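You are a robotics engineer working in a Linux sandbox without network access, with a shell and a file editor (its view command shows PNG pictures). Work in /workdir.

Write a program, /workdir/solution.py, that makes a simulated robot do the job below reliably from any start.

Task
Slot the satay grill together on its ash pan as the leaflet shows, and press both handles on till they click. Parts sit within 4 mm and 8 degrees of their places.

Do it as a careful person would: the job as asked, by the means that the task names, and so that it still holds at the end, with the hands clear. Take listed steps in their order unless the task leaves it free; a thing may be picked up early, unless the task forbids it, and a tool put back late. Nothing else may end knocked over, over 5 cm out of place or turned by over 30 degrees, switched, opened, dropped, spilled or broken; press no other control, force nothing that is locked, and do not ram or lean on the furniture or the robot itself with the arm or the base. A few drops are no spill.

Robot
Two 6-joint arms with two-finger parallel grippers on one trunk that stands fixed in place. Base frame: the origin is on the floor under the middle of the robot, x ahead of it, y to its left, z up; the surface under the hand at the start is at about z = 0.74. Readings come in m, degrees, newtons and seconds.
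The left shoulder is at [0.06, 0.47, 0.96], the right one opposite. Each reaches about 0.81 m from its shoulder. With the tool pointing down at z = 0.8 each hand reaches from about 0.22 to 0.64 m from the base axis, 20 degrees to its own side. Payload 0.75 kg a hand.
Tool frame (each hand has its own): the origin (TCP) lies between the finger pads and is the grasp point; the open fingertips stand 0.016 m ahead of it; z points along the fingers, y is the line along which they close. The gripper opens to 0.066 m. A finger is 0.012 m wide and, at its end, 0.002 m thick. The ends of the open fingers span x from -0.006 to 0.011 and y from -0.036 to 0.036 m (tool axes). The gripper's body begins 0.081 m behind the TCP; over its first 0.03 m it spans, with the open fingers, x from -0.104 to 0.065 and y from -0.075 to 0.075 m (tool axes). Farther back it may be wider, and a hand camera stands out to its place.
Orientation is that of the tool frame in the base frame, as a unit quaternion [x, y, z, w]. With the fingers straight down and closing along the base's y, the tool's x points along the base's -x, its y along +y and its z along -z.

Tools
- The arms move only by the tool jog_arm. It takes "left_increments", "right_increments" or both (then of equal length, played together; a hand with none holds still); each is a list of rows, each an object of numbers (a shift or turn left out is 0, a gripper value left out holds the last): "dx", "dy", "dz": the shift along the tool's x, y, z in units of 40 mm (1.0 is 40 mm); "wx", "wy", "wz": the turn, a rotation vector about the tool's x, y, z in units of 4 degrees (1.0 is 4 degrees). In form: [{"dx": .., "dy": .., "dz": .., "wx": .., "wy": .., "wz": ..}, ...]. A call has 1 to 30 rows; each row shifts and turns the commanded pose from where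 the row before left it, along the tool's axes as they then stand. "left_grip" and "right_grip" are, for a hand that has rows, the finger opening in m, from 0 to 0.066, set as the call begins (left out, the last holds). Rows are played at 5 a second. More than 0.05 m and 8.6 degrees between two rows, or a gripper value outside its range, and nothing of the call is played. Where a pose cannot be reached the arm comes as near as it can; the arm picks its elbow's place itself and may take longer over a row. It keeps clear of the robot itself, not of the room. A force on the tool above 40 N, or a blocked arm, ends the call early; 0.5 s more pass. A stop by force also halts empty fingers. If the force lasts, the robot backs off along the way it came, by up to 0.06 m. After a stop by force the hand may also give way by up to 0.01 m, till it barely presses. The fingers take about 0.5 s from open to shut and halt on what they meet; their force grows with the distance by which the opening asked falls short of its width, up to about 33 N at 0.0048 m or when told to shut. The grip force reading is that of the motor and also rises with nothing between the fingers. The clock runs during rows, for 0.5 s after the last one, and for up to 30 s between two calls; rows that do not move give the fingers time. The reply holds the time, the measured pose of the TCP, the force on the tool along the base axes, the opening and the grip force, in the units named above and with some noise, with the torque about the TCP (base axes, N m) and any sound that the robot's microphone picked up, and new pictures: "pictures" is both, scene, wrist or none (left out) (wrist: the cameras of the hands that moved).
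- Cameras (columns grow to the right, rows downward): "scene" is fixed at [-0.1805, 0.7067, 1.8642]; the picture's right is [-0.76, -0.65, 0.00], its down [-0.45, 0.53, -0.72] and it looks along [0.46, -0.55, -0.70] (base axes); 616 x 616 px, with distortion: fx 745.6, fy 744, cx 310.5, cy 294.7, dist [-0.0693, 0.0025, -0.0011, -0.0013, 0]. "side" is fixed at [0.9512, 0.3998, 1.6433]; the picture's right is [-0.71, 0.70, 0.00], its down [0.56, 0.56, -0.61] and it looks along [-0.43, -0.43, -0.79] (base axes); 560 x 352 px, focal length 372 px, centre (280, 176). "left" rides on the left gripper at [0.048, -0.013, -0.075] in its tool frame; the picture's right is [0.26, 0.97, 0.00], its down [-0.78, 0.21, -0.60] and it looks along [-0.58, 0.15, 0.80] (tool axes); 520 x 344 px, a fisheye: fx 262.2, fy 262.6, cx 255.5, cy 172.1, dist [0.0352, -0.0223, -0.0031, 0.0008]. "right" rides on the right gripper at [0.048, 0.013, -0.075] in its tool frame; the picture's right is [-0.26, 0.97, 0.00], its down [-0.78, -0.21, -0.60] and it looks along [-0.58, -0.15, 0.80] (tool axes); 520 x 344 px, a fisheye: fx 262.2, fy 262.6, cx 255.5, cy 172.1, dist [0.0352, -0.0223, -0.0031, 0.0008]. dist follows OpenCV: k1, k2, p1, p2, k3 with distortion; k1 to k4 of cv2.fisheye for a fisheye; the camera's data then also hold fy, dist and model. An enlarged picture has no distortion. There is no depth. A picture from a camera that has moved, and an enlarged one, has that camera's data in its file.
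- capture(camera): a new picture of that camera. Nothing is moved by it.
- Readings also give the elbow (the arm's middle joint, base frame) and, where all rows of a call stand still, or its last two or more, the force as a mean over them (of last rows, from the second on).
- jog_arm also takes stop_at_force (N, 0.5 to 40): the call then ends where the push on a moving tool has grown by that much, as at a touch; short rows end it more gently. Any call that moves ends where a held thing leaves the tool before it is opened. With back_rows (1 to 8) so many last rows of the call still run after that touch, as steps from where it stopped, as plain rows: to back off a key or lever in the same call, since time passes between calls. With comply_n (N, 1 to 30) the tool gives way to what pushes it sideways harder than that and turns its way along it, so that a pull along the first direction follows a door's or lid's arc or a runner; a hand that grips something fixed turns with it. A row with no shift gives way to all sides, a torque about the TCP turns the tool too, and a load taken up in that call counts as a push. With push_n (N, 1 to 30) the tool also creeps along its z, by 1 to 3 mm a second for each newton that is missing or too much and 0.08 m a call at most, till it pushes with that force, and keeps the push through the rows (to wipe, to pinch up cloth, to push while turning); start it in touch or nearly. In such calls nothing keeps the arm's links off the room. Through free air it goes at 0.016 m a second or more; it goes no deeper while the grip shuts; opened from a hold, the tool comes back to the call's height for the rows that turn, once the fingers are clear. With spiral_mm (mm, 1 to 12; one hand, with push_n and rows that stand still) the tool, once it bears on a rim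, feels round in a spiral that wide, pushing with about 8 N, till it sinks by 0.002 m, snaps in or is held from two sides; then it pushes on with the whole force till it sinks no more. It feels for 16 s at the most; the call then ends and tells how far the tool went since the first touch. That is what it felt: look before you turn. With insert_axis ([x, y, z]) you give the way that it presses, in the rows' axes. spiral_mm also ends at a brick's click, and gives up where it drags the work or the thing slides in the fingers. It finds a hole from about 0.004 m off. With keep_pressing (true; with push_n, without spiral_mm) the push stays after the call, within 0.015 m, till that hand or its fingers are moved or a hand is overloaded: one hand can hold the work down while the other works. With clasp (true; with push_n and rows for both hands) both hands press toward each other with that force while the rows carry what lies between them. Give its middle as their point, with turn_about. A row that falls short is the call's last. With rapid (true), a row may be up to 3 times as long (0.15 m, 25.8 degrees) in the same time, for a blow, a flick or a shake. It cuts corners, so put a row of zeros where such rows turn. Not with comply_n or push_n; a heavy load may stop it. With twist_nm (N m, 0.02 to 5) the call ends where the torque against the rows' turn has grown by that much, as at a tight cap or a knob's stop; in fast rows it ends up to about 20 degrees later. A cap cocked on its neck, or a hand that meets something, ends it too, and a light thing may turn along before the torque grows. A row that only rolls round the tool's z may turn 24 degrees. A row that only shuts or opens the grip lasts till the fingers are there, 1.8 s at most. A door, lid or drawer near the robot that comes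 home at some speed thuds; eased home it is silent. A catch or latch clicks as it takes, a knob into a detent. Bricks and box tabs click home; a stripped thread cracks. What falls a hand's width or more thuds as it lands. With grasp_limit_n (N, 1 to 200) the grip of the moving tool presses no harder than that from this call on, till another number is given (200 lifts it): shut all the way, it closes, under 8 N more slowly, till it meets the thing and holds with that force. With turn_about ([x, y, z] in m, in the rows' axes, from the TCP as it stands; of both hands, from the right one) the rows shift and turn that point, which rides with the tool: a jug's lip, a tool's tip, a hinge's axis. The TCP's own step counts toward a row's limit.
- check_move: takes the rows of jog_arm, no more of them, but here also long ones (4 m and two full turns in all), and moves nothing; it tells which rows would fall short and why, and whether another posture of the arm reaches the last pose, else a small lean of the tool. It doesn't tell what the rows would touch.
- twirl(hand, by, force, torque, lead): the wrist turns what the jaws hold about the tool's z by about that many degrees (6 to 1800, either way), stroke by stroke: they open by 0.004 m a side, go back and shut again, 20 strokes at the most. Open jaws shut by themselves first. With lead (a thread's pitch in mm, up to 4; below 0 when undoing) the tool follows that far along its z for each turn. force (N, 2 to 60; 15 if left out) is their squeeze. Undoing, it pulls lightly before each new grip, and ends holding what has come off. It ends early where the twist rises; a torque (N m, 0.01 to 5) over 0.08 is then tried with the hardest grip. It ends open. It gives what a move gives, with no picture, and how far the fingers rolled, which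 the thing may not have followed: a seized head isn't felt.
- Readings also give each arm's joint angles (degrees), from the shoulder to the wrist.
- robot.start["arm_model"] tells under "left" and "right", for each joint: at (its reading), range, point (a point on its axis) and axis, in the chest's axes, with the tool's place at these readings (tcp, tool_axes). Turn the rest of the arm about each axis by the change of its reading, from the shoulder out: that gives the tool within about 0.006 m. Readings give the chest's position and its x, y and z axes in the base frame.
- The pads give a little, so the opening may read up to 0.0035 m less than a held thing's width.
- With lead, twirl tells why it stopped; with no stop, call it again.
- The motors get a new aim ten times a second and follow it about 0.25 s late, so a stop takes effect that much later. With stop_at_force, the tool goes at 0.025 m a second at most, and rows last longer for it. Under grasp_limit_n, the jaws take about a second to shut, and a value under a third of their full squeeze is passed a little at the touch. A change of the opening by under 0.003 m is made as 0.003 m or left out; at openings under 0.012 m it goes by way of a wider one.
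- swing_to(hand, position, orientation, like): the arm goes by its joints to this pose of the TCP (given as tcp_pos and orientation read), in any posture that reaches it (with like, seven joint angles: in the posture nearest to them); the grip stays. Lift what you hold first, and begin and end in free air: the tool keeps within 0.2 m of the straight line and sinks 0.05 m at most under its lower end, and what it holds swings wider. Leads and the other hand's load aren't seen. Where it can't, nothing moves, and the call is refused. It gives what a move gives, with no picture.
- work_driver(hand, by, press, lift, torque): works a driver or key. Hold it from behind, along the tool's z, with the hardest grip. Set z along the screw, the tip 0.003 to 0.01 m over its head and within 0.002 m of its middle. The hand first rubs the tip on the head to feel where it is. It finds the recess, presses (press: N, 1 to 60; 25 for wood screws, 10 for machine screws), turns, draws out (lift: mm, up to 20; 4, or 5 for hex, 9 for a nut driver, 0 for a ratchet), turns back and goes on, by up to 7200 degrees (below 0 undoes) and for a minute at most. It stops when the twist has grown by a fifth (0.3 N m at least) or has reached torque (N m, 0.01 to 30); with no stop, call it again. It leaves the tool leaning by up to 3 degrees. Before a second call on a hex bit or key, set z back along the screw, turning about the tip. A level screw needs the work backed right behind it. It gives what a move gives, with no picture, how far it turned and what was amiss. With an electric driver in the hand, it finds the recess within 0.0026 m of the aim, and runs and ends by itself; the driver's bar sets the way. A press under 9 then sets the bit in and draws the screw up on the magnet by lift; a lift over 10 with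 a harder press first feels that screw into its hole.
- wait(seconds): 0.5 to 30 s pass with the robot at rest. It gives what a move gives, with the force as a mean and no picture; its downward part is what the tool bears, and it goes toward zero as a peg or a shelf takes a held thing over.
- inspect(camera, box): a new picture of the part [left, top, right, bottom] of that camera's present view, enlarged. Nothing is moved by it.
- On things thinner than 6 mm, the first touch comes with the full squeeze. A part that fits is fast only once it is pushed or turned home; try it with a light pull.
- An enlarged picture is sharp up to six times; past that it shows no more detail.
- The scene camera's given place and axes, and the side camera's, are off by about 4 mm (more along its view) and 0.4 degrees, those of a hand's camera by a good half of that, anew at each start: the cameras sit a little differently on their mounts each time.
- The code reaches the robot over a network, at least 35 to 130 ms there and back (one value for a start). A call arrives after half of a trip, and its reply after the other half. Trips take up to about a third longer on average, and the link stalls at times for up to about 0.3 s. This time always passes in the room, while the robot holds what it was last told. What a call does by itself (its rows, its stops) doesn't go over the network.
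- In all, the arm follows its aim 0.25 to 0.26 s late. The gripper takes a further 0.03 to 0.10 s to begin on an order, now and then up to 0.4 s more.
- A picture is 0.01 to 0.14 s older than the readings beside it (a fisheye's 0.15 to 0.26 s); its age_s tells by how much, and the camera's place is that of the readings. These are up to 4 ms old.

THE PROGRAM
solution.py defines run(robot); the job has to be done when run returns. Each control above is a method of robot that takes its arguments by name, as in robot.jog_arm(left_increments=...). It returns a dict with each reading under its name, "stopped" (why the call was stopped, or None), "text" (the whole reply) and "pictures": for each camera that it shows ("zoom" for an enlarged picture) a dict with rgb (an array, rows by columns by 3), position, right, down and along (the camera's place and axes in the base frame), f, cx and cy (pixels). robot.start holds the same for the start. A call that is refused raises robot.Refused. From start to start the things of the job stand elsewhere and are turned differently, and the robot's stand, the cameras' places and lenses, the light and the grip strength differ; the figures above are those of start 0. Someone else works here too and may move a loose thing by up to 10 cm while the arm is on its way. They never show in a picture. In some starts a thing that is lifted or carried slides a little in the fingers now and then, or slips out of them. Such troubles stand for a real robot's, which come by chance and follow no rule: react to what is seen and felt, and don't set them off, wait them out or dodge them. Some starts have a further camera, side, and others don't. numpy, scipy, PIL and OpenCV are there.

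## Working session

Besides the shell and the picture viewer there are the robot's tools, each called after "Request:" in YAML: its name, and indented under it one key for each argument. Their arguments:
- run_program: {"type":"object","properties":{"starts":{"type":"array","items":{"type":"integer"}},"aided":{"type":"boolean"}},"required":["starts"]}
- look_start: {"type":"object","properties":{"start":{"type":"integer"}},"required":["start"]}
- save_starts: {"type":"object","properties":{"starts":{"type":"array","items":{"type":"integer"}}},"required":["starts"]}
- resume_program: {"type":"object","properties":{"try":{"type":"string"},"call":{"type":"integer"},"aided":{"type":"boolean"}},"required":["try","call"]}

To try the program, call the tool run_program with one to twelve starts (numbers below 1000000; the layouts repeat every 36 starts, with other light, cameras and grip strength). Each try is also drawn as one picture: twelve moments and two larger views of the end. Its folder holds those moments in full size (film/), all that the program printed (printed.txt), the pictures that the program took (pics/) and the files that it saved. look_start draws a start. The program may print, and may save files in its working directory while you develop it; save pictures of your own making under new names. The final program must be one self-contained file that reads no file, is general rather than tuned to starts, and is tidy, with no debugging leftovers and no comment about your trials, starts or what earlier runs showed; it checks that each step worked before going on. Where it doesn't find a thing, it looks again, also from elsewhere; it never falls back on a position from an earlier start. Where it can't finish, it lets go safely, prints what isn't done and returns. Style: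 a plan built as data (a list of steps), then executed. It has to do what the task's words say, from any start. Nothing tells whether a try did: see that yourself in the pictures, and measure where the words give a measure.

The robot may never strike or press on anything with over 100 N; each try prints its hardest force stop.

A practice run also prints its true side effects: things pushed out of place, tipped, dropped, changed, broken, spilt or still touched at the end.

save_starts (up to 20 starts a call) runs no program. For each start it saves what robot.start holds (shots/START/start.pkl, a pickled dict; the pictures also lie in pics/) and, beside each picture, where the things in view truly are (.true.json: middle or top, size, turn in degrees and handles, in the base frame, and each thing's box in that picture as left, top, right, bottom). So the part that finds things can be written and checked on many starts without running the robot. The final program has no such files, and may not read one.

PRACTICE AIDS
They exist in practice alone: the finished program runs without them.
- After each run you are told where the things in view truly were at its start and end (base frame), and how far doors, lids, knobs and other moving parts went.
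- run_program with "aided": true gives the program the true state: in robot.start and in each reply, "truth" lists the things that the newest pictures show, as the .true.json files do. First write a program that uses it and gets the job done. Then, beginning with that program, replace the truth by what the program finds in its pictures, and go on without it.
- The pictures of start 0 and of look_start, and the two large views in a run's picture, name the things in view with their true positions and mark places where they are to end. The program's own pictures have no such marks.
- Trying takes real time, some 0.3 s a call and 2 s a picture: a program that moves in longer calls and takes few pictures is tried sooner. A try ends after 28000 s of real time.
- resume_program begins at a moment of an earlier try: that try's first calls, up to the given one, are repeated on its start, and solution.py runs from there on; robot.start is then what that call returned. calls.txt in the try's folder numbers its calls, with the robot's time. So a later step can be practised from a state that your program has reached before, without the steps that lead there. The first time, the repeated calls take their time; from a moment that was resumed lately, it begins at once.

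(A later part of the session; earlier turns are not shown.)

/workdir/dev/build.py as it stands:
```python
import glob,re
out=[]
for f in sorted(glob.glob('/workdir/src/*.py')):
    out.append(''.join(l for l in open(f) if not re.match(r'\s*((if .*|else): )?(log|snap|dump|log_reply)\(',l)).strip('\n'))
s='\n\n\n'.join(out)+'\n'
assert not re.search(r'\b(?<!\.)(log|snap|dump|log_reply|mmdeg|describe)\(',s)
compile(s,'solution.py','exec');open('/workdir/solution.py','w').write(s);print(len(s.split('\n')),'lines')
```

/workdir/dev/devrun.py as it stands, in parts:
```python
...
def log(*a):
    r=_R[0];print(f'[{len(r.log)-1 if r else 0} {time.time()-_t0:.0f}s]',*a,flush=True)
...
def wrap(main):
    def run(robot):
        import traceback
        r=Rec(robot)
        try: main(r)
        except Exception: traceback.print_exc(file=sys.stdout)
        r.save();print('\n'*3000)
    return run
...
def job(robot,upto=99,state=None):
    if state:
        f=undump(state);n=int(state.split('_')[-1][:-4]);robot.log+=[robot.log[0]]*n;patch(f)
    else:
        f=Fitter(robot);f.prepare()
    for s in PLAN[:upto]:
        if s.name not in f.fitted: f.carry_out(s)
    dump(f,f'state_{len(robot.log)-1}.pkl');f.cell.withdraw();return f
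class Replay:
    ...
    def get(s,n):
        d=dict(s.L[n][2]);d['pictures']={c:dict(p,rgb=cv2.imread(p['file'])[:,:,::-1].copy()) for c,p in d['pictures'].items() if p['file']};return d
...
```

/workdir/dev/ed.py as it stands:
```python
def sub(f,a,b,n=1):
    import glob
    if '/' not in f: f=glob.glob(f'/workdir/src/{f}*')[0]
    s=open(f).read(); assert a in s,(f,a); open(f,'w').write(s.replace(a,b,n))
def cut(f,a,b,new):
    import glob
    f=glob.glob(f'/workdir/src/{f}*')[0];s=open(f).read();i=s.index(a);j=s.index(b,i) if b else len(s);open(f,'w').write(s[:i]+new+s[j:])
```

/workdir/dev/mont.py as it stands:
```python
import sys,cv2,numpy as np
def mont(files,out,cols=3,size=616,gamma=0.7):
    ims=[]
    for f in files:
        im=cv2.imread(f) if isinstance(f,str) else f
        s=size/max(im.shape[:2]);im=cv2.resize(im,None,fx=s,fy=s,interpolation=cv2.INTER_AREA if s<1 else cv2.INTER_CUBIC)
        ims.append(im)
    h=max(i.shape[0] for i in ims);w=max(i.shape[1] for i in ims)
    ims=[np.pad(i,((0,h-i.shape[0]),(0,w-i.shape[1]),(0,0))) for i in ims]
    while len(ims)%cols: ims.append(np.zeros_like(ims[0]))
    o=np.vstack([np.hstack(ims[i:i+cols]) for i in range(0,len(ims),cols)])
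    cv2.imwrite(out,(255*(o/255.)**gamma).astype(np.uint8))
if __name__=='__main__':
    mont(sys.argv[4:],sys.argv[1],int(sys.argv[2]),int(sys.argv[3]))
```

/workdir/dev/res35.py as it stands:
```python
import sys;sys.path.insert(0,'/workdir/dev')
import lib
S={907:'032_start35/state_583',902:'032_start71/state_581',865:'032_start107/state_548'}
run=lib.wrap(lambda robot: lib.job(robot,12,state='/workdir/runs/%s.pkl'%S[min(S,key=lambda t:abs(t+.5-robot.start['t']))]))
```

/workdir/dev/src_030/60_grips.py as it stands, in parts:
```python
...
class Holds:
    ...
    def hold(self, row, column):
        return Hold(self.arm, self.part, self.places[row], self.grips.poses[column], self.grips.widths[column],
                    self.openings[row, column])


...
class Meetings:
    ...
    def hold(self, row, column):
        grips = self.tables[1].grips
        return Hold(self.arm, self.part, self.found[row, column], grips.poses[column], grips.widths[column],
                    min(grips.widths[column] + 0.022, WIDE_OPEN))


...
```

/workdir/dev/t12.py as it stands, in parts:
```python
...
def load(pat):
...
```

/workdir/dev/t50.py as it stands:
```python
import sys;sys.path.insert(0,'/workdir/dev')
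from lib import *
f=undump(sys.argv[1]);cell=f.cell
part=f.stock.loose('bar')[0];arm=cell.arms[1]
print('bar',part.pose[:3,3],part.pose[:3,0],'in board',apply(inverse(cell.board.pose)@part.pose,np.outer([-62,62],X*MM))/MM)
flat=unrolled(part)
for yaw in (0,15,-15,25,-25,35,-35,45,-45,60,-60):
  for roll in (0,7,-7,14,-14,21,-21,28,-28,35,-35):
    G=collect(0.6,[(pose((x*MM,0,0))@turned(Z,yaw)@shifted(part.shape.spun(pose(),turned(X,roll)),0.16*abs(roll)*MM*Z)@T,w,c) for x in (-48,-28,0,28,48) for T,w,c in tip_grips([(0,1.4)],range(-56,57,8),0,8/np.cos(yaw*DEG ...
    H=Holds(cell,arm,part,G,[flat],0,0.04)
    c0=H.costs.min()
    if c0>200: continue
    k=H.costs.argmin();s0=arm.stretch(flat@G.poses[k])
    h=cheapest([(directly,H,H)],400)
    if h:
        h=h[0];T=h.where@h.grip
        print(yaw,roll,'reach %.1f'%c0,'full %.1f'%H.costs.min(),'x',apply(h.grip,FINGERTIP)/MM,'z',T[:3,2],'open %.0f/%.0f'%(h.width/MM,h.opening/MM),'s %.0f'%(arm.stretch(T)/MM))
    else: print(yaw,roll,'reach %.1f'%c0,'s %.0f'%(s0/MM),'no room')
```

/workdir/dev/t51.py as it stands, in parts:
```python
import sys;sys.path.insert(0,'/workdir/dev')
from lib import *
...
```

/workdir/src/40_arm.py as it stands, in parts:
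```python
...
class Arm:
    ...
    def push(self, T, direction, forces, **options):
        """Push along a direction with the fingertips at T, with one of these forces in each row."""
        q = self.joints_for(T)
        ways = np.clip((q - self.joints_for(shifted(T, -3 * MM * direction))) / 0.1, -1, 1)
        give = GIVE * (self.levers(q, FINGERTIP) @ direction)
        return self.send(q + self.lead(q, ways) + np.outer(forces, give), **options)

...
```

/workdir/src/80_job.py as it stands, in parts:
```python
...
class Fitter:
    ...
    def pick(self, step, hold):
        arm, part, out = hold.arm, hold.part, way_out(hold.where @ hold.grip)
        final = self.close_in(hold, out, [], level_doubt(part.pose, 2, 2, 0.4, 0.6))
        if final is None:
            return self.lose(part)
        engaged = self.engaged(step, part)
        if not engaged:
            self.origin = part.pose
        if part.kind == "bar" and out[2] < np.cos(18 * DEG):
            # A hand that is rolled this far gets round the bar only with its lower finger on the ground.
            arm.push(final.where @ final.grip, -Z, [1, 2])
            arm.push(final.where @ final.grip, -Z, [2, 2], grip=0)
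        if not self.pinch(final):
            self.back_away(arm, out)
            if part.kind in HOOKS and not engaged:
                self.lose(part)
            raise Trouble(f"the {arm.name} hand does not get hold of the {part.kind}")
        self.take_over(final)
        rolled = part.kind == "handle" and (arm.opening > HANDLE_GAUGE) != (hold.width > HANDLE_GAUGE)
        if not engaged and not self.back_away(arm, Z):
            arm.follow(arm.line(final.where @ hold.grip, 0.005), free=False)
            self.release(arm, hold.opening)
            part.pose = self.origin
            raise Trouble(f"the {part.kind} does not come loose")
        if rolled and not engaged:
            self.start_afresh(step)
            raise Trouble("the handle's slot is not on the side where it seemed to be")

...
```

```bash
cd /workdir; sed -i 's/for x in (-48,-28,0,28,48)/for x in (48,)/; s/for roll in (0,7,-7,14,-14,21,-21,28,-28,35,-35)/for roll in (0,7,-7,14,-14)/; s/for yaw in (0,15,-15,25,-25,35,-35,45,-45,60,-60)/for yaw in (20,25,30,35,40,45,50,55,60)/' dev/t50.py && python3 dev/t50.py runs/032_start35/state_617.pkl;  python3 dev/t50.py runs/032_start35/state_583.pkl; grep -n "def follow_board" -A24 src/50_cell.py
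```

```text
bar [ 0.73 -0.39  0.74] [ 0.06 -1.   -0.  ] in board [[ 184.33 -312.27   -9.9 ]
 [ 183.74 -436.27   -9.98]]
30 14 reach 9.6 full 21.9 x [48.15 -0.26  7.46] z [ 0.51 -0.43 -0.74] open 16/20 s 580
35 14 reach 5.1 full 17.3 x [48.17 -0.25  7.46] z [ 0.55 -0.39 -0.74] open 17/21 s 570
40 7 reach 7.5 full 20.7 x [48.15 -0.17  6.97] z [ 0.57 -0.48 -0.66] open 20/24 s 572
40 14 reach 3.5 full 15.8 x [48.2  -0.23  7.46] z [ 0.58 -0.34 -0.74] open 20/24 s 562
45 0 reach 9.4 full 22.1 x [48.    0.    5.86] z [ 0.56 -0.49 -0.67] open 22/26 s 576
45 7 reach 4.8 full 17.0 x [48.11 -0.11  6.37] z [ 0.54 -0.35 -0.76] open 22/26 s 570
45 14 reach 2.7 full 15.0 x [48.1 -0.1  6.8] z [ 0.53 -0.2  -0.82] open 22/26 s 565
50 0 reach 5.6 full 6.3 x [48.    0.    5.86] z [ 0.6  -0.44 -0.67] open 26/54 s 565
50 7 reach 3.4 full 15.7 x [48.12 -0.1   6.37] z [ 0.57 -0.31 -0.76] open 26/30 s 562
50 14 reach 2.3 full 14.6 x [48.11 -0.09  6.8 ] z [ 0.55 -0.15 -0.82] open 26/30 s 561
55 0 reach 4.2 full 4.8 x [48.    0.    5.26] z [ 0.55 -0.33 -0.77] open 30/58 s 569
55 7 reach 2.8 full 8.0 x [48.06 -0.04  5.7 ] z [ 0.51 -0.19 -0.84] open 30/35 s 571
55 -7 reach 6.1 full 11.3 x [47.81  0.13  6.97] z [ 0.59 -0.46 -0.66] open 30/35 s 568
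55 14 reach 2.1 full 14.4 x [48.11 -0.08  6.8 ] z [ 0.56 -0.1  -0.82] open 30/34 s 557
60 0 reach 3.3 full 3.6 x [48.    0.    5.26] z [ 0.58 -0.28 -0.77] open 35/63 s 561
60 7 reach 2.5 full 14.8 x [48.13 -0.08  6.37] z [ 0.62 -0.2  -0.76] open 35/39 s 549
60 -7 reach 4.4 full 17.6 x [47.8   0.11  6.97] z [ 0.63 -0.4  -0.66] open 35/39 s 557
60 14 reach 2.0 full 14.3 x [48.12 -0.07  6.8 ] z [ 0.57 -0.05 -0.82] open 35/39 s 555
60 -14 reach 6.7 full 21.4 x [47.61  0.22  8.04] z [ 0.59 -0.47 -0.65] open 35/39 s 569
bar [ 0.73 -0.38  0.74] [ 0.13 -0.99 -0.  ] in board [[ 174.12 -301.01   -9.91]
 [ 181.44 -424.79  -10.1 ]]
25 14 reach 9.8 full 22.1 x [48.13 -0.28  7.46] z [ 0.5  -0.44 -0.74] open 14/18 s 580
30 14 reach 5.0 full 17.6 x [48.07 -0.12  6.8 ] z [ 0.48 -0.3  -0.82] open 16/20 s 574
35 7 reach 7.8 full 20.9 x [48.09 -0.13  6.37] z [ 0.5  -0.41 -0.76] open 17/21 s 579
35 14 reach 3.3 full 15.6 x [48.08 -0.11  6.8 ] z [ 0.51 -0.25 -0.82] open 17/21 s 569
40 0 reach 10.0 full 22.7 x [48.   -0.    5.86] z [ 0.55 -0.5  -0.67] open 20/24 s 577
40 7 reach 4.6 full 16.9 x [48.1  -0.12  6.37] z [ 0.54 -0.37 -0.76] open 20/24 s 570
40 14 reach 2.5 full 14.8 x [48.09 -0.11  6.8 ] z [ 0.53 -0.21 -0.82] open 20/24 s 563
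45 0 reach 5.7 full 18.4 x [48.    0.    5.86] z [ 0.59 -0.45 -0.67] open 22/26 s 566
45 7 reach 3.3 full 15.6 x [48.11 -0.11  6.37] z [ 0.57 -0.32 -0.76] open 22/26 s 561
45 14 reach 2.1 full 14.4 x [48.1 -0.1  6.8] z [ 0.54 -0.16 -0.82] open 22/26 s 558
50 0 reach 4.2 full 16.6 x [48.    0.    5.26] z [ 0.54 -0.35 -0.77] open 26/30 s 568
50 7 reach 2.7 full 15.0 x [48.12 -0.1   6.37] z [ 0.59 -0.27 -0.76] open 26/30 s 554
50 -7 reach 6.3 full 16.6 x [47.88  0.1   6.37] z [ 0.49 -0.42 -0.76] open 26/31 s 583
50 14 reach 2.0 full 14.2 x [48.11 -0.09  6.8 ] z [ 0.56 -0.11 -0.82] open 26/30 s 554
55 0 reach 3.2 full 3.5 x [48.    0.    5.26] z [ 0.57 -0.3  -0.77] open 30/58 s 560
55 7 reach 2.4 full 14.7 x [48.13 -0.09  6.37] z [ 0.61 -0.22 -0.76] open 30/34 s 547
55 -7 reach 4.4 full 10.2 x [47.87  0.09  6.37] z [ 0.53 -0.38 -0.76] open 30/35 s 574
55 14 reach 1.9 full 15.2 x [47.97  0.02  6.09] z [ 0.46  0.01 -0.89] open 30/34 s 572
55 -14 reach 7.0 full 21.7 x [47.63  0.26  8.04] z [ 0.58 -0.49 -0.65] open 30/34 s 570
60 0 reach 2.7 full 3.0 x [48.    0.    5.26] z [ 0.59 -0.25 -0.77] open 35/63 s 553
60 7 reach 2.2 full 20.7 x [47.98  0.01  4.96] z [ 0.42 -0.05 -0.91] open 35/39 s 583
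60 -7 reach 3.6 full 16.0 x [47.87  0.08  6.37] z [ 0.56 -0.33 -0.76] open 35/39 s 565
60 14 reach 1.8 s 550 no room
60 -14 reach 4.7 full 19.4 x [47.61  0.22  8.04] z [ 0.62 -0.44 -0.65] open 35/39 s 559
89:    def follow_board(self, guesses):
90-        """Measure by the fixed cameras where the board has slid to, starting from each of these poses."""
91-        views = [view.frozen([], FIXED_DOUBT) for name in self.fixed_cameras for view in self.board_views(name)]
92-        found = []
93-        for T in guesses:
94-            self.board.local, self.board.doubt = T, level_doubt(T, 6, 0.8, 0.01, 0.01)
95-            score = fit(views, self.bodies(), [self.board], [self.board, self.pan], guesses=60)
96-            found.append((score, self.board.local))
97-        self.board.local = best(found)
98-        log('BOARD AT', mmdeg(untwist(inverse(self.table.pose) @ self.board.pose)), [round(f[0]) for f in found])
99-
100-    def measure(self, views, arms, doubts):
101-        """Fit these hands, and the things whose doubts are given, to fresh views."""
102-        lenses = [view.frame for view in views if view.frame.parent is None]
103-        doubts = {**doubts, **{arm.hand: arm.doubt() for arm in arms}, **{frame: FIXED_DOUBT for frame in lenses}}
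104-        for frame, doubt in doubts.items():
105-            frame.doubt = doubt
106-        for arm in arms:
107-            arm.hand.local = arm.modelled(arm.joints, arm.errors)
108-        fit(views, self.bodies(), list(doubts), guesses=24, rounds=4)
109-        for arm, view in zip(arms, views):
110-            if arm.trim is None and view.match > 0.6 and view.seen > 40:
111-                arm.calibrate()
112-            arm.believe_sighting()
113-
```

```bash
cd /workdir && python3 - <<'EOF'
import sys;sys.path.insert(0,'/workdir/dev')
from ed import *
sub('80','''            arm.push(final.where @ final.grip, -Z, [1, 2])
            arm.push(final.where @ final.grip, -Z, [2, 2], grip=0)
''','''            for opening in (hold.width + 4.2 * MM, 0):
                arm.push(final.where @ final.grip, -Z, [2] * 3, grip=opening)
''')
import pickle,numpy as np
L=pickle.load(open('runs/035_start35/log.pkl','rb'))
for n in (*range(614,621),*range(644,651)):
    d=L[n][2];print(n,d['right_tcp_pos'],d['right_width'],d['right_force'],d['right_joint angles'])
EOF
```

```text
614 [0.7134, -0.4113, 0.7881] 0.0173 [-22.9, -0.3, 3.4] [1.0, 57.3, 0.0, 54.9, 21.0, 41.5, -113.7]
615 [0.7212, -0.4105, 0.7674] 0.0173 [-18.4, -0.8, 4.9] [1.1, 61.8, 0.0, 49.7, 20.2, 42.6, -112.2]
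616 [0.7277, -0.4098, 0.7595] 0.0173 [-14.9, -0.5, 5.1] [1.1, 64.3, 0.0, 46.5, 20.4, 42.8, -112.3]
617 [0.7295, -0.4098, 0.7593] 0.0175 [-25.6, 0.2, 6.4] [1.1, 64.7, 0.0, 45.6, 20.4, 43.0, -112.3]
618 [0.7303, -0.4095, 0.76] 0.0074 [-23.5, 0.6, 6.3] [1.1, 64.8, 0.0, 45.5, 20.7, 43.0, -112.5]
619 [0.7329, -0.4095, 0.7675] 0.0 [-20.6, -0.3, 0.3] [1.0, 64.7, 0.0, 44.2, 20.3, 44.1, -112.1]
620 [0.7325, -0.4094, 0.7679] 0.017 [-17.3, -0.7, -2.1] [1.0, 64.7, 0.0, 44.1, 20.2, 44.4, -112.1]
644 [0.7165, -0.3963, 0.7905] 0.0166 [-20.9, -0.8, 4.4] [2.6, 57.0, 0.0, 55.5, 20.2, 39.2, -111.8]
645 [0.7269, -0.3937, 0.7691] 0.0166 [-5.8, -0.8, 4.4] [2.7, 62.3, 0.0, 49.0, 19.9, 40.6, -111.1]
646 [0.7338, -0.3951, 0.7597] 0.0166 [-7.3, -1.0, 6.2] [2.7, 65.3, 0.0, 44.7, 19.1, 41.7, -110.2]
647 [0.7345, -0.3951, 0.7596] 0.0168 [-9.1, -1.4, 8.0] [2.7, 65.4, 0.0, 44.5, 19.1, 41.6, -110.1]
648 [0.736, -0.3947, 0.7605] 0.0072 [-1.0, -1.6, 6.5] [2.7, 65.5, 0.0, 44.4, 19.4, 41.2, -110.3]
649 [0.7362, -0.395, 0.7615] 0.007 [-15.6, -0.3, 0.7] [2.7, 65.4, 0.0, 44.4, 19.2, 41.3, -110.1]
650 [0.7387, -0.3946, 0.7783] 0.007 [-2.9, 0.7, -7.4] [2.7, 64.7, 0.0, 42.3, 18.1, 44.4, -108.8]
```

Request:
resume_program:
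  try: "032_start35"
  call: 583

```text
start 35: the program ran to its end; ended at 1032 s after 59 calls; force stops 0; side effects: none; picture: runs/036_start35/film.png
truly, at the start (base frame, m): end plate middle [0.49, 0.18, 0.802], turned -90.0 degrees; end plate middle [0.49, 0.32, 0.802], turned -90.0 degrees; dividing plate middle [0.49, 0.25, 0.781], turned -90.0 degrees; side plate middle [0.672, 0.265, 0.784], turned -90.0 degrees; side plate middle [0.612, 0.265, 0.784], turned -90.0 degrees; charcoal grate middle [0.632, -0.231, 0.773], turned 0.0 degrees; charcoal grate middle [0.65, -0.446, 0.773], turned 92.0 degrees; grill bar middle [0.468, -0.185, 0.754], turned 85.0 degrees; grill bar middle [0.738, -0.388, 0.744], turned -101.0 degrees; grill bar middle [0.494, -0.269, 0.754], turned -90.0 degrees; grill bar middle [0.406, -0.281, 0.754], turned -6.0 degrees; grill bar middle [0.494, -0.345, 0.754], turned -90.0 degrees; wooden handle middle [0.492, -0.412, 0.762], turned 12.0 degrees; wooden handle middle [0.429, -0.429, 0.762], turned -134.0 degrees; grill kitting board middle [0.56, -0.025, 0.753], turned -90.0 degrees; ash pan middle [0.575, -0.025, 0.76], turned -90.0 degrees
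truly, at the end (base frame, m): end plate middle [0.538, 0.075, 0.808], turned -86.0 degrees; end plate middle [0.551, -0.125, 0.808], turned 94.0 degrees; dividing plate middle [0.545, -0.025, 0.787], turned 94.0 degrees; side plate middle [0.498, -0.028, 0.806], turned -86.0 degrees; side plate middle [0.592, -0.022, 0.806], turned -86.0 degrees; charcoal grate middle [0.549, -0.075, 0.779], turned -86.0 degrees; charcoal grate middle [0.543, 0.024, 0.779], turned 93.0 degrees; grill bar middle [0.544, 0.01, 0.839], turned 94.0 degrees; grill bar middle [0.548, -0.097, 0.839], turned 102.0 degrees; grill bar middle [0.54, 0.047, 0.839], turned -86.0 degrees; grill bar middle [0.545, -0.025, 0.839], turned 94.0 degrees; grill bar middle [0.547, -0.061, 0.839], turned 94.0 degrees; wooden handle middle [0.487, -0.417, 0.762], turned 16.0 degrees; wooden handle middle [0.426, -0.438, 0.762], turned -130.0 degrees
```

Request:
resume_program:
  try: "032_start71"
  call: 581

```text
start 71: the program ran to its end; ended at 961 s after 19 calls; force stops 8, the hardest at 40 N; side effects: none; picture: runs/037_start71/film.png
truly, at the start (base frame, m): end plate middle [0.49, 0.18, 0.802], turned -90.0 degrees; end plate middle [0.49, 0.32, 0.802], turned -90.0 degrees; dividing plate middle [0.49, 0.25, 0.781], turned -90.0 degrees; side plate middle [0.672, 0.265, 0.784], turned -90.0 degrees; side plate middle [0.612, 0.265, 0.784], turned -90.0 degrees; charcoal grate middle [0.632, -0.231, 0.773], turned 0.0 degrees; charcoal grate middle [0.65, -0.446, 0.773], turned 92.0 degrees; grill bar middle [0.468, -0.185, 0.754], turned 85.0 degrees; grill bar middle [0.738, -0.388, 0.744], turned -101.0 degrees; grill bar middle [0.494, -0.269, 0.754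], turned -90.0 degrees; grill bar middle [0.406, -0.281, 0.754], turned -6.0 degrees; grill bar middle [0.494, -0.345, 0.754], turned -90.0 degrees; wooden handle middle [0.492, -0.412, 0.762], turned 12.0 degrees; wooden handle middle [0.429, -0.429, 0.762], turned -134.0 degrees; grill kitting board middle [0.56, -0.025, 0.753], turned -90.0 degrees; ash pan middle [0.575, -0.025, 0.76], turned -90.0 degrees
truly, at the end (base frame, m): end plate middle [0.529, 0.074, 0.808], turned -86.0 degrees; end plate middle [0.546, -0.126, 0.808], turned -86.0 degrees; dividing plate middle [0.537, -0.026, 0.787], turned 94.0 degrees; side plate middle [0.49, -0.03, 0.806], turned -85.0 degrees; side plate middle [0.584, -0.023, 0.806], turned -85.0 degrees; charcoal grate middle [0.541, -0.075, 0.779], turned -86.0 degrees; charcoal grate middle [0.533, 0.023, 0.779], turned 94.0 degrees; grill bar middle [0.535, 0.01, 0.839], turned 95.0 degrees; grill bar middle [0.738, -0.388, 0.744], turned -101.0 degrees; grill bar middle [0.537, -0.027, 0.839], turned 95.0 degrees; grill bar middle [0.541, -0.062, 0.839], turned 95.0 degrees; grill bar middle [0.533, 0.045, 0.839], turned -86.0 degrees; wooden handle middle [0.486, -0.419, 0.762], turned 17.0 degrees; wooden handle middle [0.425, -0.441, 0.762], turned -129.0 degrees; ash pan middle [0.538, -0.026, 0.76], turned -85.0 degrees; grill kitting board middle [0.523, -0.027, 0.753], turned -85.0 degrees
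```

Request:
resume_program:
  try: "032_start107"
  call: 548

```text
start 107: the program ran to its end; ended at 1000 s after 59 calls; force stops 0; side effects: none; picture: runs/038_start107/film.png
truly, at the start (base frame, m): end plate middle [0.49, 0.18, 0.802], turned -90.0 degrees; end plate middle [0.49, 0.32, 0.802], turned -90.0 degrees; dividing plate middle [0.49, 0.25, 0.781], turned -90.0 degrees; side plate middle [0.672, 0.265, 0.784], turned -90.0 degrees; side plate middle [0.612, 0.265, 0.784], turned -90.0 degrees; charcoal grate middle [0.632, -0.231, 0.773], turned 0.0 degrees; charcoal grate middle [0.65, -0.446, 0.773], turned 92.0 degrees; grill bar middle [0.468, -0.185, 0.754], turned 85.0 degrees; grill bar middle [0.738, -0.388, 0.744], turned -101.0 degrees; grill bar middle [0.494, -0.269, 0.754], turned -90.0 degrees; grill bar middle [0.406, -0.281, 0.754], turned -6.0 degrees; grill bar middle [0.494, -0.345, 0.754], turned -90.0 degrees; wooden handle middle [0.492, -0.412, 0.762], turned 12.0 degrees; wooden handle middle [0.429, -0.429, 0.762], turned -134.0 degrees; grill kitting board middle [0.56, -0.025, 0.753], turned -90.0 degrees; ash pan middle [0.575, -0.025, 0.76], turned -90.0 degrees
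truly, at the end (base frame, m): end plate middle [0.547, -0.126, 0.808], turned 94.0 degrees; end plate middle [0.532, 0.073, 0.808], turned -86.0 degrees; dividing plate middle [0.54, -0.026, 0.787], turned 94.0 degrees; side plate middle [0.492, -0.03, 0.806], turned -86.0 degrees; side plate middle [0.587, -0.023, 0.806], turned -86.0 degrees; charcoal grate middle [0.542, -0.077, 0.779], turned -86.0 degrees; charcoal grate middle [0.534, 0.024, 0.779], turned 94.0 degrees; grill bar middle [0.541, -0.063, 0.839], turned 94.0 degrees; grill bar middle [0.546, -0.099, 0.839], turned -176.0 degrees; grill bar middle [0.537, 0.009, 0.839], turned -86.0 degrees; grill bar middle [0.534, 0.046, 0.839], turned -86.0 degrees; grill bar middle [0.54, -0.027, 0.839], turned 94.0 degrees; wooden handle middle [0.487, -0.419, 0.762], turned 17.0 degrees; wooden handle middle [0.425, -0.441, 0.762], turned -129.0 degrees
```

```bash
cd /workdir; grep -a "slid\|slipped" runs/032_start*/printed.txt | cut -c1-150; for r in runs/03[678]_start*; do echo $r; grep -av '^$' $r/printed.txt | cut -c1-150 | grep -a "way\|grasp\|TROUBLE\|PLACED\|REPLY\|hunt\|glide" | head -30; done
```

```text
runs/032_start35/printed.txt:[341 901s] TROUBLE the grate has slid in the fingers
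runs/032_start35/printed.txt:Trying the right grate again: the grate has slid in the fingers.
runs/036_start35
[583 10s] way directly 32.2 r#11 c31.1 lean30 at(30,19) w8/13 s567 n100 | r#1 c1.1 lean8 at(30,19) w8/36 s570 n55
[607 43s]   hunt bar 0.78 [171] 94 0.88 [ 733.53 -392.15  743.98]
[607 45s] way directly 30.7 r#11 c30.2 lean33 at(33,19) w8/17 s574 n7 | r#1 c0.5 lean16 at(33,19) w8/36 s552 n37
[614 57s] glide right miss 0.74 mm 0.39 deg
[616 63s] glide right miss 2.10 mm 0.64 deg
[617 63s] glide right miss 1.40 mm 0.54 deg
[620 67s] grasp right bar 7.199999999999999 [ 0.89  0.47 -0.    0.12  0.13  0.3 ]
[621 69s] way directly 0.3 r#1 c0.3 lean16 at(32,19) w8/36 s553 n1
[640 98s] PLACED outer right bar 1.6 mm 1.1 deg [ -1.39 -71.34  84.8 ]
runs/037_start71
[583 942s] way directly 32.2 r#11 c31.1 lean30 at(30,19) w8/13 s567 n100 | r#1 c1.1 lean8 at(30,19) w8/36 s570 n55
[592 962s] REPLY ['right hand out of reach, approached as far as the arm can: row 1 (row 1: the arm is stretched; short by 0.007 m and 3.0 degrees)'] 
[594 964s] REPLY ['right hand out of reach, approached as far as the arm can: row 5 (row 5: the arm is stretched; short by 0.011 m and 0.0 degrees)'] 
[594 964s] TROUBLE the right arm is held up
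[595 965s] REPLY ['stopped in row 2 (right hand): the force on the tool passed its limit at 40 N (the readings are from after the stop); the commanded
[595 965s] TROUBLE the right arm is held up
[596 966s] REPLY ['stopped in row 3 (right hand): the force on the tool passed its limit at 40 N (the readings are from after the stop); the commanded
[596 966s] TROUBLE the right arm is held up
[597 967s] REPLY ['stopped in row 4 (right hand): the force on the tool passed its limit at 40 N (the readings are from after the stop); the commanded
[597 967s] TROUBLE the right arm is held up
[598 969s] REPLY ['stopped in row 4 (right hand): the force on the tool passed its limit at 40 N (the readings are from after the stop); the commanded
[598 969s] TROUBLE the right arm is held up
[599 970s] REPLY ['stopped in row 3 (right hand): the force on the tool passed its limit at 40 N (the readings are from after the stop); the commanded
[599 970s] TROUBLE the right arm is held up
[600 971s] REPLY ['stopped in row 4 (right hand): the force on the tool passed its limit at 40 N (the readings are from after the stop); the commanded
[600 971s] TROUBLE the right arm is held up
[601 972s] REPLY ['stopped in row 5 (right hand): the force on the tool passed its limit at 40 N (the readings are from after the stop); the commanded
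[601 972s] TROUBLE the right arm is held up
[602 973s] REPLY ['right hand out of reach, approached as far as the arm can: row 4 (row 4: the arm is stretched; short by 0.011 m and 0.0 degrees)', 
[602 973s] TROUBLE the right arm is held up
runs/038_start107
[548 797s] way directly 32.0 r#11 c31.4 lean30 at(30,19) w8/13 s569 n83 | r#1 c0.6 lean8 at(30,19) w8/36 s565 n58
[572 835s]   hunt bar 0.74 [181] 107 0.86 [ 739.1  -388.74  743.98]
[572 837s] way directly 30.7 r#11 c28.9 lean30 at(30,19) w8/17 s571 n8 | r#1 c1.8 lean8 at(30,19) w8/22 s571 n43
[579 850s] glide right miss 0.76 mm 0.21 deg
[581 855s] glide right miss 2.40 mm 0.62 deg
[582 855s] glide right miss 0.20 mm 0.17 deg
[585 858s] grasp right bar 7.0 [ 0.1   1.16 -0.22 -0.11  0.18  0.18]
[586 860s] way directly 1.7 r#1 c1.7 lean8 at(30,18) w8/22 s571 n1
[605 895s] PLACED outer right bar 0.8 mm 0.9 deg [  0.73 -72.15  84.75]
```

```bash
cd /workdir; cat > solution.py <<'EOF'
import sys;sys.path.insert(0,'/workdir/dev')
import lib
run=lib.wrap(lambda robot: lib.job(robot,12,state='/workdir/runs/032_start71/state_581.pkl'))
EOF
```

```text
(no output)
```

Request:
resume_program:
  try: "032_start71"
  call: 581

```text
start 71: the program ran to its end; ended at 1053 s after 92 calls; force stops 0; side effects: none; picture: runs/039_start71/film.png
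truly, at the start (base frame, m): end plate middle [0.49, 0.18, 0.802], turned -90.0 degrees; end plate middle [0.49, 0.32, 0.802], turned -90.0 degrees; dividing plate middle [0.49, 0.25, 0.781], turned -90.0 degrees; side plate middle [0.672, 0.265, 0.784], turned -90.0 degrees; side plate middle [0.612, 0.265, 0.784], turned -90.0 degrees; charcoal grate middle [0.632, -0.231, 0.773], turned 0.0 degrees; charcoal grate middle [0.65, -0.446, 0.773], turned 92.0 degrees; grill bar middle [0.468, -0.185, 0.754], turned 85.0 degrees; grill bar middle [0.738, -0.388, 0.744], turned -101.0 degrees; grill bar middle [0.494, -0.269, 0.754], turned -90.0 degrees; grill bar middle [0.406, -0.281, 0.754], turned -6.0 degrees; grill bar middle [0.494, -0.345, 0.754], turned -90.0 degrees; wooden handle middle [0.492, -0.412, 0.762], turned 12.0 degrees; wooden handle middle [0.429, -0.429, 0.762], turned -134.0 degrees; grill kitting board middle [0.56, -0.025, 0.753], turned -90.0 degrees; ash pan middle [0.575, -0.025, 0.76], turned -90.0 degrees
truly, at the end (base frame, m): end plate middle [0.529, 0.074, 0.808], turned -86.0 degrees; end plate middle [0.546, -0.126, 0.808], turned -86.0 degrees; dividing plate middle [0.537, -0.026, 0.787], turned 94.0 degrees; side plate middle [0.49, -0.03, 0.806], turned -85.0 degrees; side plate middle [0.584, -0.023, 0.806], turned -85.0 degrees; charcoal grate middle [0.541, -0.075, 0.779], turned -86.0 degrees; charcoal grate middle [0.533, 0.023, 0.779], turned 94.0 degrees; grill bar middle [0.535, 0.01, 0.839], turned 95.0 degrees; grill bar middle [0.765, -0.389, 0.744], turned -179.0 degrees; grill bar middle [0.537, -0.027, 0.839], turned 95.0 degrees; grill bar middle [0.541, -0.062, 0.839], turned 95.0 degrees; grill bar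 middle [0.533, 0.045, 0.839], turned -86.0 degrees; wooden handle middle [0.486, -0.419, 0.762], turned 17.0 degrees; wooden handle middle [0.425, -0.441, 0.762], turned -129.0 degrees
```

```bash
cd /workdir && python3 dev/build.py && python3 dev/chk.py; for r in runs/039_start*; do echo $r; grep -av '^$' $r/printed.txt | cut -c1-150 | grep -a "way\|grasp\|TROUBLE\|PLACED\|REPLY\|hunt\|glide" | head -30; done; diff solution.py dev/solution_030.py
```

```text
2459 lines
unused {'_', '__init__'}
undefined set()
attrs never read set()
confirm unused {'column', 'row'} undefined set()
long 0 120
runs/039_start71
[581 13s] way directly 31.7 r#1 c31.2 lean30 at(-30,19) w8/13 s568 n98 | r#0 c0.5 lean8 at(-30,19) w8/36 s564 n62
[605 48s]   hunt bar 0.77 [183] 105 0.87 [ 740.31 -389.89  744.  ]
[605 49s] way directly 29.9 r#11 c28.8 lean30 at(30,19) w8/17 s570 n6 | r#1 c1.1 lean8 at(30,19) w8/36 s570 n12
[611 59s] glide right miss 0.68 mm 0.14 deg
[613 64s] glide right miss 1.73 mm 0.10 deg
[616 67s] grasp right bar 7.0 [-0.47 -1.64 -0.81  0.16 -0.04  0.25]
[617 68s] REPLY ['stopped in row 6 (right hand): the held thing left the tool; the commanded pose is now the measured one'] [-7.2, -0.2, -0.6]
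[617 68s] TROUBLE the bar slipped out of the right hand
[619 71s] way directly 30.6 r#11 c29.3 lean30 at(30,19) w8/17 s572 n6 | r#1 c1.3 lean8 at(30,19) w8/36 s571 n17
[641 96s]   hunt bar 0.77 [185] 107 0.88 [ 767.84 -391.67  743.99]
[641 96s] TROUBLE no bar is within reach
[641 96s] TROUBLE no bar is within reach
[657 116s]   hunt bar 0.77 [185] 109 0.88 [ 767.93 -391.78  743.98]
[657 116s] TROUBLE no bar is within reach
[657 116s] TROUBLE no bar is within reach
[657 116s] TROUBLE no bar is within reach
[673 135s]   hunt bar 0.78 [187] 109 0.88 [ 767.83 -391.69  743.99]
[673 135s] TROUBLE no bar is within reach
[673 135s] TROUBLE no bar is within reach
[673 136s] TROUBLE no bar is within reach
1055c1055
<     def push(self, T, direction, forces, **options):
---
>     def push(self, T, direction, forces):
1060c1060
<         return self.send(q + self.lead(q, ways) + np.outer(forces, give), **options)
---
>         return self.send(q + self.lead(q, ways) + np.outer(forces, give))
1681,1682d1680
< # To reach farther, the hand may roll about a lying bar by these angles, at these costs.
< BAR_ROLLS = mirrored((0, 0), (7, 3), (14, 12), (21, 22), (25, 23), (29, 25), (33, 29))
1724c1722
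<         (rolls, costs), flat = zip(*BAR_ROLLS), unrolled(part)
---
>         rolls, flat = np.arange(-14, 15, 7), unrolled(part)
1725a1724
>         costs = (rolls / 4) ** 2
2116,2117c2115
<         sway = abs((inverse(planned) @ part.pose @ hold.grip)[1, 3]) if part.kind == "side plate" else 0
<         opening = min(hold.opening + 2 * sway, WIDE_OPEN)
---
>         opening = min(hold.opening + 2 * abs((inverse(planned) @ part.pose @ hold.grip)[1, 3]), WIDE_OPEN)
2143,2146d2140
<         if part.kind == "bar" and out[2] < np.cos(18 * DEG):
<             # A hand that is rolled this far gets round the bar only with its lower finger on the ground.
<             for opening in (hold.width + 4.2 * MM, 0):
<                 arm.push(final.where @ final.grip, -Z, [2] * 3, grip=opening)
```

```bash
cd /workdir; for r in runs/03[68]_start*; do grep -a "see bar" $r/printed.txt | cut -c1-80; done; python3 - <<'EOF'
import sys;sys.path.insert(0,'/workdir/dev')
from ed import *
sub('80','''            for opening in (hold.width + 4.2 * MM, 0):
                arm.push(final.where @ final.grip, -Z, [2] * 3, grip=opening)
''','''            # The bar tips up between the pads under a light squeeze; a hard one would lever the hand off it.
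            for opening, squeeze in ((hold.width + 4.2 * MM, 3), (0, 3), (0, 200)):
                arm.push(final.where @ final.grip, -Z, [4] * 5, grip=opening, grasp_limit_n=squeeze)
''')
EOF
cat > solution.py <<'EOF'
import sys;sys.path.insert(0,'/workdir/dev')
import lib
run=lib.wrap(lambda robot: lib.job(robot,12,state='/workdir/runs/032_start71/state_581.pkl'))
EOF
cp solution.py dev/res71.py; sed 's/start71.state_581/start35\/state_583/' solution.py > dev/res35.py;  sed 's/start71.state_581/start107\/state_548/' solution.py > dev/res107.py
cat > dev/t52.py <<'EOF'
import pickle,sys
L=pickle.load(open(f'/workdir/runs/{sys.argv[1]}/log.pkl','rb'))
N=sorted({m for n,(a,k,d) in enumerate(L) if 'grasp_limit_n' in k for m in range(n-1,n+3)})
for n in N:
    d=L[n][2];print(n,L[n][1].get('grasp_limit_n'),d['right_tcp_pos'],d['right_width'],d['right_finger_force'],d['right_force'],d['stopped'])
EOF
```

```text
[589 25s]   see bar 33 0.84 [11.74  5.82  0.42  0.18 -0.12 -3.91] [(2, 0.42), (9
[613 55s]   see bar 38 0.85 [ 0.34  0.17  0.29 -0.43  0.06  0.18] [(12, 0.74), (
[630 84s]   see bar 47 0.7 [-0.21  0.22 -2.29  0.85 -0.13 -0.32] [(12, 0.29), (1
[640 98s]   see bar 46 0.86 [ 1.37 -0.73 -0.2   0.94 -0.21 -0.55] [(6, 0.78), (1
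[554 813s]   see bar 44 0.8 [12.98  6.55  0.24  0.28 -0.21 -4.49] [(9, 0.39), (1
[578 848s]   see bar 49 0.78 [ 0.31  0.26  0.12 -0.7   0.    0.09] [(12, 0.53), 
[595 877s]   see bar 51 0.8 [ 0.18 -0.42 -2.48 -0.61 -0.17  0.26] [(11, 0.34), (
[605 895s]   see bar 56 0.83 [-0.72  0.11 -0.24  0.93  0.07 -0.08] [(6, 0.52), (
```

Request:
resume_program:
  try: "032_start71"
  call: 581

```text
start 71: the program ran to its end; ended at 1035 s after 58 calls; force stops 0; side effects: none; picture: runs/040_start71/film.png
truly, at the start (base frame, m): end plate middle [0.49, 0.18, 0.802], turned -90.0 degrees; end plate middle [0.49, 0.32, 0.802], turned -90.0 degrees; dividing plate middle [0.49, 0.25, 0.781], turned -90.0 degrees; side plate middle [0.672, 0.265, 0.784], turned -90.0 degrees; side plate middle [0.612, 0.265, 0.784], turned -90.0 degrees; charcoal grate middle [0.632, -0.231, 0.773], turned 0.0 degrees; charcoal grate middle [0.65, -0.446, 0.773], turned 92.0 degrees; grill bar middle [0.468, -0.185, 0.754], turned 85.0 degrees; grill bar middle [0.738, -0.388, 0.744], turned -101.0 degrees; grill bar middle [0.494, -0.269, 0.754], turned -90.0 degrees; grill bar middle [0.406, -0.281, 0.754], turned -6.0 degrees; grill bar middle [0.494, -0.345, 0.754], turned -90.0 degrees; wooden handle middle [0.492, -0.412, 0.762], turned 12.0 degrees; wooden handle middle [0.429, -0.429, 0.762], turned -134.0 degrees; grill kitting board middle [0.56, -0.025, 0.753], turned -90.0 degrees; ash pan middle [0.575, -0.025, 0.76], turned -90.0 degrees
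truly, at the end (base frame, m): end plate middle [0.529, 0.074, 0.808], turned -86.0 degrees; end plate middle [0.546, -0.126, 0.808], turned -86.0 degrees; dividing plate middle [0.537, -0.026, 0.787], turned 94.0 degrees; side plate middle [0.49, -0.03, 0.806], turned -85.0 degrees; side plate middle [0.584, -0.023, 0.806], turned -85.0 degrees; charcoal grate middle [0.541, -0.075, 0.779], turned -86.0 degrees; charcoal grate middle [0.533, 0.023, 0.779], turned 94.0 degrees; grill bar middle [0.535, 0.01, 0.839], turned 95.0 degrees; grill bar middle [0.542, -0.098, 0.839], turned 100.0 degrees; grill bar middle [0.537, -0.027, 0.839], turned 95.0 degrees; grill bar middle [0.541, -0.062, 0.839], turned 95.0 degrees; grill bar middle [0.533, 0.045, 0.839], turned -86.0 degrees; wooden handle middle [0.486, -0.419, 0.762], turned 17.0 degrees; wooden handle middle [0.425, -0.441, 0.762], turned -129.0 degrees
```

```bash
cd /workdir && python3 dev/build.py; for r in runs/040_start*; do echo $r; grep -av '^$' $r/printed.txt | cut -c1-100 | grep -a "way\|grasp\|TROUBLE\|PLACED\|REPLY\|hunt\|glide\|see" | head -30; done; python3 dev/t52.py 040_start71
```

```text
2460 lines
runs/040_start71
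[581 13s] way directly 31.7 r#1 c31.2 lean30 at(-30,19) w8/13 s568 n98 | r#0 c0.5 lean8 at(-30,19) w
[587 29s]   see bar 40 0.78 [-15.24  -7.17  -0.36   0.41  -0.09  -4.59] [(0, 0.0), (16, 0.14), (13, 
[605 49s]   hunt bar 0.77 [182] 105 0.87 [ 740.33 -389.92  743.99]
[605 50s] way directly 29.9 r#1 c28.9 lean30 at(-30,19) w8/17 s571 n6 | r#0 c1.1 lean8 at(-30,19) w8
[610 59s]   see bar 44 0.78 [-0.48 -0.01  0.24  0.73 -0.08 -0.  ] [(14, 0.12), (16, 0.08), (14, 0.16
[611 60s] glide right miss 0.94 mm 0.11 deg
[613 66s] glide right miss 1.86 mm 0.20 deg
[617 71s] grasp right bar 7.6 [-0.06 -2.2  -1.24  0.08  0.18  0.19]
[618 73s] way directly 1.1 r#0 c1.1 lean8 at(-30,17) w8/36 s571 n1
[627 90s]   see bar 41 0.78 [-0.15  0.03 -0.26 -0.29  0.2  -0.12] [(0, 0.0), (13, 0.28), (3, 0.0), (
[637 105s]   see bar 54 0.81 [-1.42 -0.05 -0.52 -1.63 -0.01  0.  ] [(13, 0.41), (13, 0.24), (2, 0.0)
[637 106s] PLACED outer right bar 1.5 mm 1.6 deg [ -1.37 -72.14  84.48]
613 None [0.7287, -0.4071, 0.762] 0.0176 0.0 [2.3, -0.7, 5.1] None
614 3 [0.7287, -0.4071, 0.7605] 0.0137 0.3 [-18.9, -2.2, 10.7] None
615 3 [0.7292, -0.407, 0.7591] 0.0076 10.8 [6.5, -0.6, 8.7] None
616 200 [0.7292, -0.407, 0.7591] 0.0076 10.9 [5.0, 0.4, 8.1] None
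617 None [0.7291, -0.4068, 0.7596] 0.0076 10.2 [23.9, 2.5, -1.9] None
618 None [0.728, -0.4068, 0.7849] 0.0076 10.7 [0.4, 0.5, -7.9] None
```

```bash
cd /workdir && python3 - <<'EOF'
import pickle
L=pickle.load(open('runs/040_start71/log.pkl','rb'))
for n in range(614,634):
    d=L[n][2]
    if L[n][0]=='jog_arm': print(n,{k:v for k,v in L[n][1].items() if 'incr' not in k},d['right_width'],d['right_finger_force'])
print(L[616][2]['text'][-500:])
L=pickle.load(open('runs/038_start107/log.pkl','rb'))
for n in range(583,590):
    d=L[n][2]
    if L[n][0]=='jog_arm': print(n,{k:v for k,v in L[n][1].items() if 'incr' not in k},d['right_width'],d['right_finger_force'])
L=pickle.load(open('runs/039_start71/log.pkl','rb'))
for n in range(614,618):
    d=L[n][2]
    if L[n][0]=='jog_arm': print(n,{k:v for k,v in L[n][1].items() if 'incr' not in k},d['right_width'],d['right_finger_force'])
EOF
```

```text
614 {'grasp_limit_n': 3, 'right_grip': 0.0122} 0.0137 0.3
615 {'grasp_limit_n': 3, 'right_grip': 0.0} 0.0076 10.8
616 {'grasp_limit_n': 200, 'right_grip': 0.0} 0.0076 10.9
617 {'right_grip': 0.0} 0.0076 10.2
618 {} 0.0076 10.7
619 {} 0.0076 10.7
620 {} 0.0076 10.7
621 {} 0.0076 11.1
622 {} 0.0076 11.0
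623 {} 0.0076 10.5
628 {} 0.0076 10.9
629 {} 0.0076 11.0
630 {} 0.0076 11.0
631 {'right_grip': 0.036000000000000004} 0.0356 0.1
632 {} 0.0356 0.2
633 {} 0.0356 0.1
292, -0.407, 0.7591]
right_orientation: [0.741, -0.619, 0.153, -0.209]
right_force: [5.0, 0.4, 8.1]
right_mean force: [6.08, -0.28, 8.79]
right_ft_torque: [0.07, 0.48, -0.03]
right_width: 0.0076
right_finger_force: 10.9
right_joint angles: [3.9, 63.1, 0.0, 48.6, 7.8, 38.8, -101.1]
right_elbow: [0.3539, -0.4498, 1.043]
right joints allow a turn about the tool's z of: [270.0, -70.0]
chest position: [-0.0002, 0.0, 0.9599]
chest axes: [[1.0, 0.0, 0.0003], [0.0, 1.0, -0.0001], [-0.0003, 0.0001, 1.0]]
583 {'right_grip': 0.0122} 0.0122 0.0
584 {'right_grip': 0.0} 0.007 31.0
585 {'right_grip': 0.0} 0.007 30.9
586 {} 0.007 31.1
587 {} 0.007 31.3
588 {} 0.007 31.7
589 {} 0.007 31.5
614 {'right_grip': 0.0122} 0.0129 0.7
615 {'right_grip': 0.0} 0.007 26.3
616 {'right_grip': 0.0} 0.007 25.7
617 {} 0.0 20.2
```

```bash
cd /workdir; python3 - <<'EOF'
import sys;sys.path.insert(0,'/workdir/dev')
from ed import *
sub('80','((hold.width + 4.2 * MM, 3), (0, 3), (0, 200))','((hold.width + 4.2 * MM, 200), (hold.width / 2, 3), (0, 200))')
EOF
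sed -i 's/robot,12,/robot,13,/' dev/res35.py dev/res71.py dev/res107.py; cp dev/res35.py solution.py
```

```text
(no output)
```

Request:
resume_program:
  try: "032_start35"
  call: 583

```text
start 35: the program ran to its end; ended at 1104 s after 114 calls; force stops 0; side effects: none; picture: runs/041_start35/film.png
truly, at the start (base frame, m): end plate middle [0.49, 0.18, 0.802], turned -90.0 degrees; end plate middle [0.49, 0.32, 0.802], turned -90.0 degrees; dividing plate middle [0.49, 0.25, 0.781], turned -90.0 degrees; side plate middle [0.672, 0.265, 0.784], turned -90.0 degrees; side plate middle [0.612, 0.265, 0.784], turned -90.0 degrees; charcoal grate middle [0.632, -0.231, 0.773], turned 0.0 degrees; charcoal grate middle [0.65, -0.446, 0.773], turned 92.0 degrees; grill bar middle [0.468, -0.185, 0.754], turned 85.0 degrees; grill bar middle [0.738, -0.388, 0.744], turned -101.0 degrees; grill bar middle [0.494, -0.269, 0.754], turned -90.0 degrees; grill bar middle [0.406, -0.281, 0.754], turned -6.0 degrees; grill bar middle [0.494, -0.345, 0.754], turned -90.0 degrees; wooden handle middle [0.492, -0.412, 0.762], turned 12.0 degrees; wooden handle middle [0.429, -0.429, 0.762], turned -134.0 degrees; grill kitting board middle [0.56, -0.025, 0.753], turned -90.0 degrees; ash pan middle [0.575, -0.025, 0.76], turned -90.0 degrees
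truly, at the end (base frame, m): end plate middle [0.538, 0.075, 0.808], turned -86.0 degrees; end plate middle [0.551, -0.124, 0.808], turned 94.0 degrees; dividing plate middle [0.545, -0.025, 0.787], turned 94.0 degrees; side plate middle [0.498, -0.028, 0.806], turned -86.0 degrees; side plate middle [0.592, -0.022, 0.806], turned -86.0 degrees; charcoal grate middle [0.549, -0.075, 0.779], turned -86.0 degrees; charcoal grate middle [0.543, 0.024, 0.779], turned 94.0 degrees; grill bar middle [0.544, 0.011, 0.839], turned 94.0 degrees; grill bar middle [0.549, -0.097, 0.839], turned -100.0 degrees; grill bar middle [0.54, 0.047, 0.839], turned -86.0 degrees; grill bar middle [0.545, -0.025, 0.839], turned 94.0 degrees; grill bar middle [0.547, -0.061, 0.839], turned 94.0 degrees; wooden handle middle [0.551, -0.124, 0.856], turned -87.0 degrees; wooden handle middle [0.426, -0.438, 0.762], turned -130.0 degrees
```

```bash
cd /workdir && cp dev/res107.py solution.py
```

```text
(no output)
```

Request:
resume_program:
  try: "032_start107"
  call: 548

```text
start 107: the program ran to its end; ended at 1059 s after 112 calls; force stops 0; side effects: none; picture: runs/042_start107/film.png
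truly, at the start (base frame, m): end plate middle [0.49, 0.18, 0.802], turned -90.0 degrees; end plate middle [0.49, 0.32, 0.802], turned -90.0 degrees; dividing plate middle [0.49, 0.25, 0.781], turned -90.0 degrees; side plate middle [0.672, 0.265, 0.784], turned -90.0 degrees; side plate middle [0.612, 0.265, 0.784], turned -90.0 degrees; charcoal grate middle [0.632, -0.231, 0.773], turned 0.0 degrees; charcoal grate middle [0.65, -0.446, 0.773], turned 92.0 degrees; grill bar middle [0.468, -0.185, 0.754], turned 85.0 degrees; grill bar middle [0.738, -0.388, 0.744], turned -101.0 degrees; grill bar middle [0.494, -0.269, 0.754], turned -90.0 degrees; grill bar middle [0.406, -0.281, 0.754], turned -6.0 degrees; grill bar middle [0.494, -0.345, 0.754], turned -90.0 degrees; wooden handle middle [0.492, -0.412, 0.762], turned 12.0 degrees; wooden handle middle [0.429, -0.429, 0.762], turned -134.0 degrees; grill kitting board middle [0.56, -0.025, 0.753], turned -90.0 degrees; ash pan middle [0.575, -0.025, 0.76], turned -90.0 degrees
truly, at the end (base frame, m): end plate middle [0.547, -0.126, 0.808], turned 94.0 degrees; end plate middle [0.532, 0.074, 0.808], turned -86.0 degrees; dividing plate middle [0.54, -0.026, 0.787], turned 94.0 degrees; side plate middle [0.492, -0.03, 0.806], turned -86.0 degrees; side plate middle [0.587, -0.023, 0.806], turned -86.0 degrees; charcoal grate middle [0.542, -0.077, 0.779], turned -86.0 degrees; charcoal grate middle [0.534, 0.024, 0.779], turned 94.0 degrees; grill bar middle [0.541, -0.063, 0.839], turned 94.0 degrees; grill bar middle [0.545, -0.098, 0.839], turned 3.0 degrees; grill bar middle [0.536, 0.009, 0.839], turned -86.0 degrees; grill bar middle [0.534, 0.046, 0.839], turned -86.0 degrees; grill bar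 middle [0.539, -0.027, 0.839], turned 94.0 degrees; wooden handle middle [0.547, -0.126, 0.856], turned -86.0 degrees; wooden handle middle [0.425, -0.44, 0.762], turned -129.0 degrees
```

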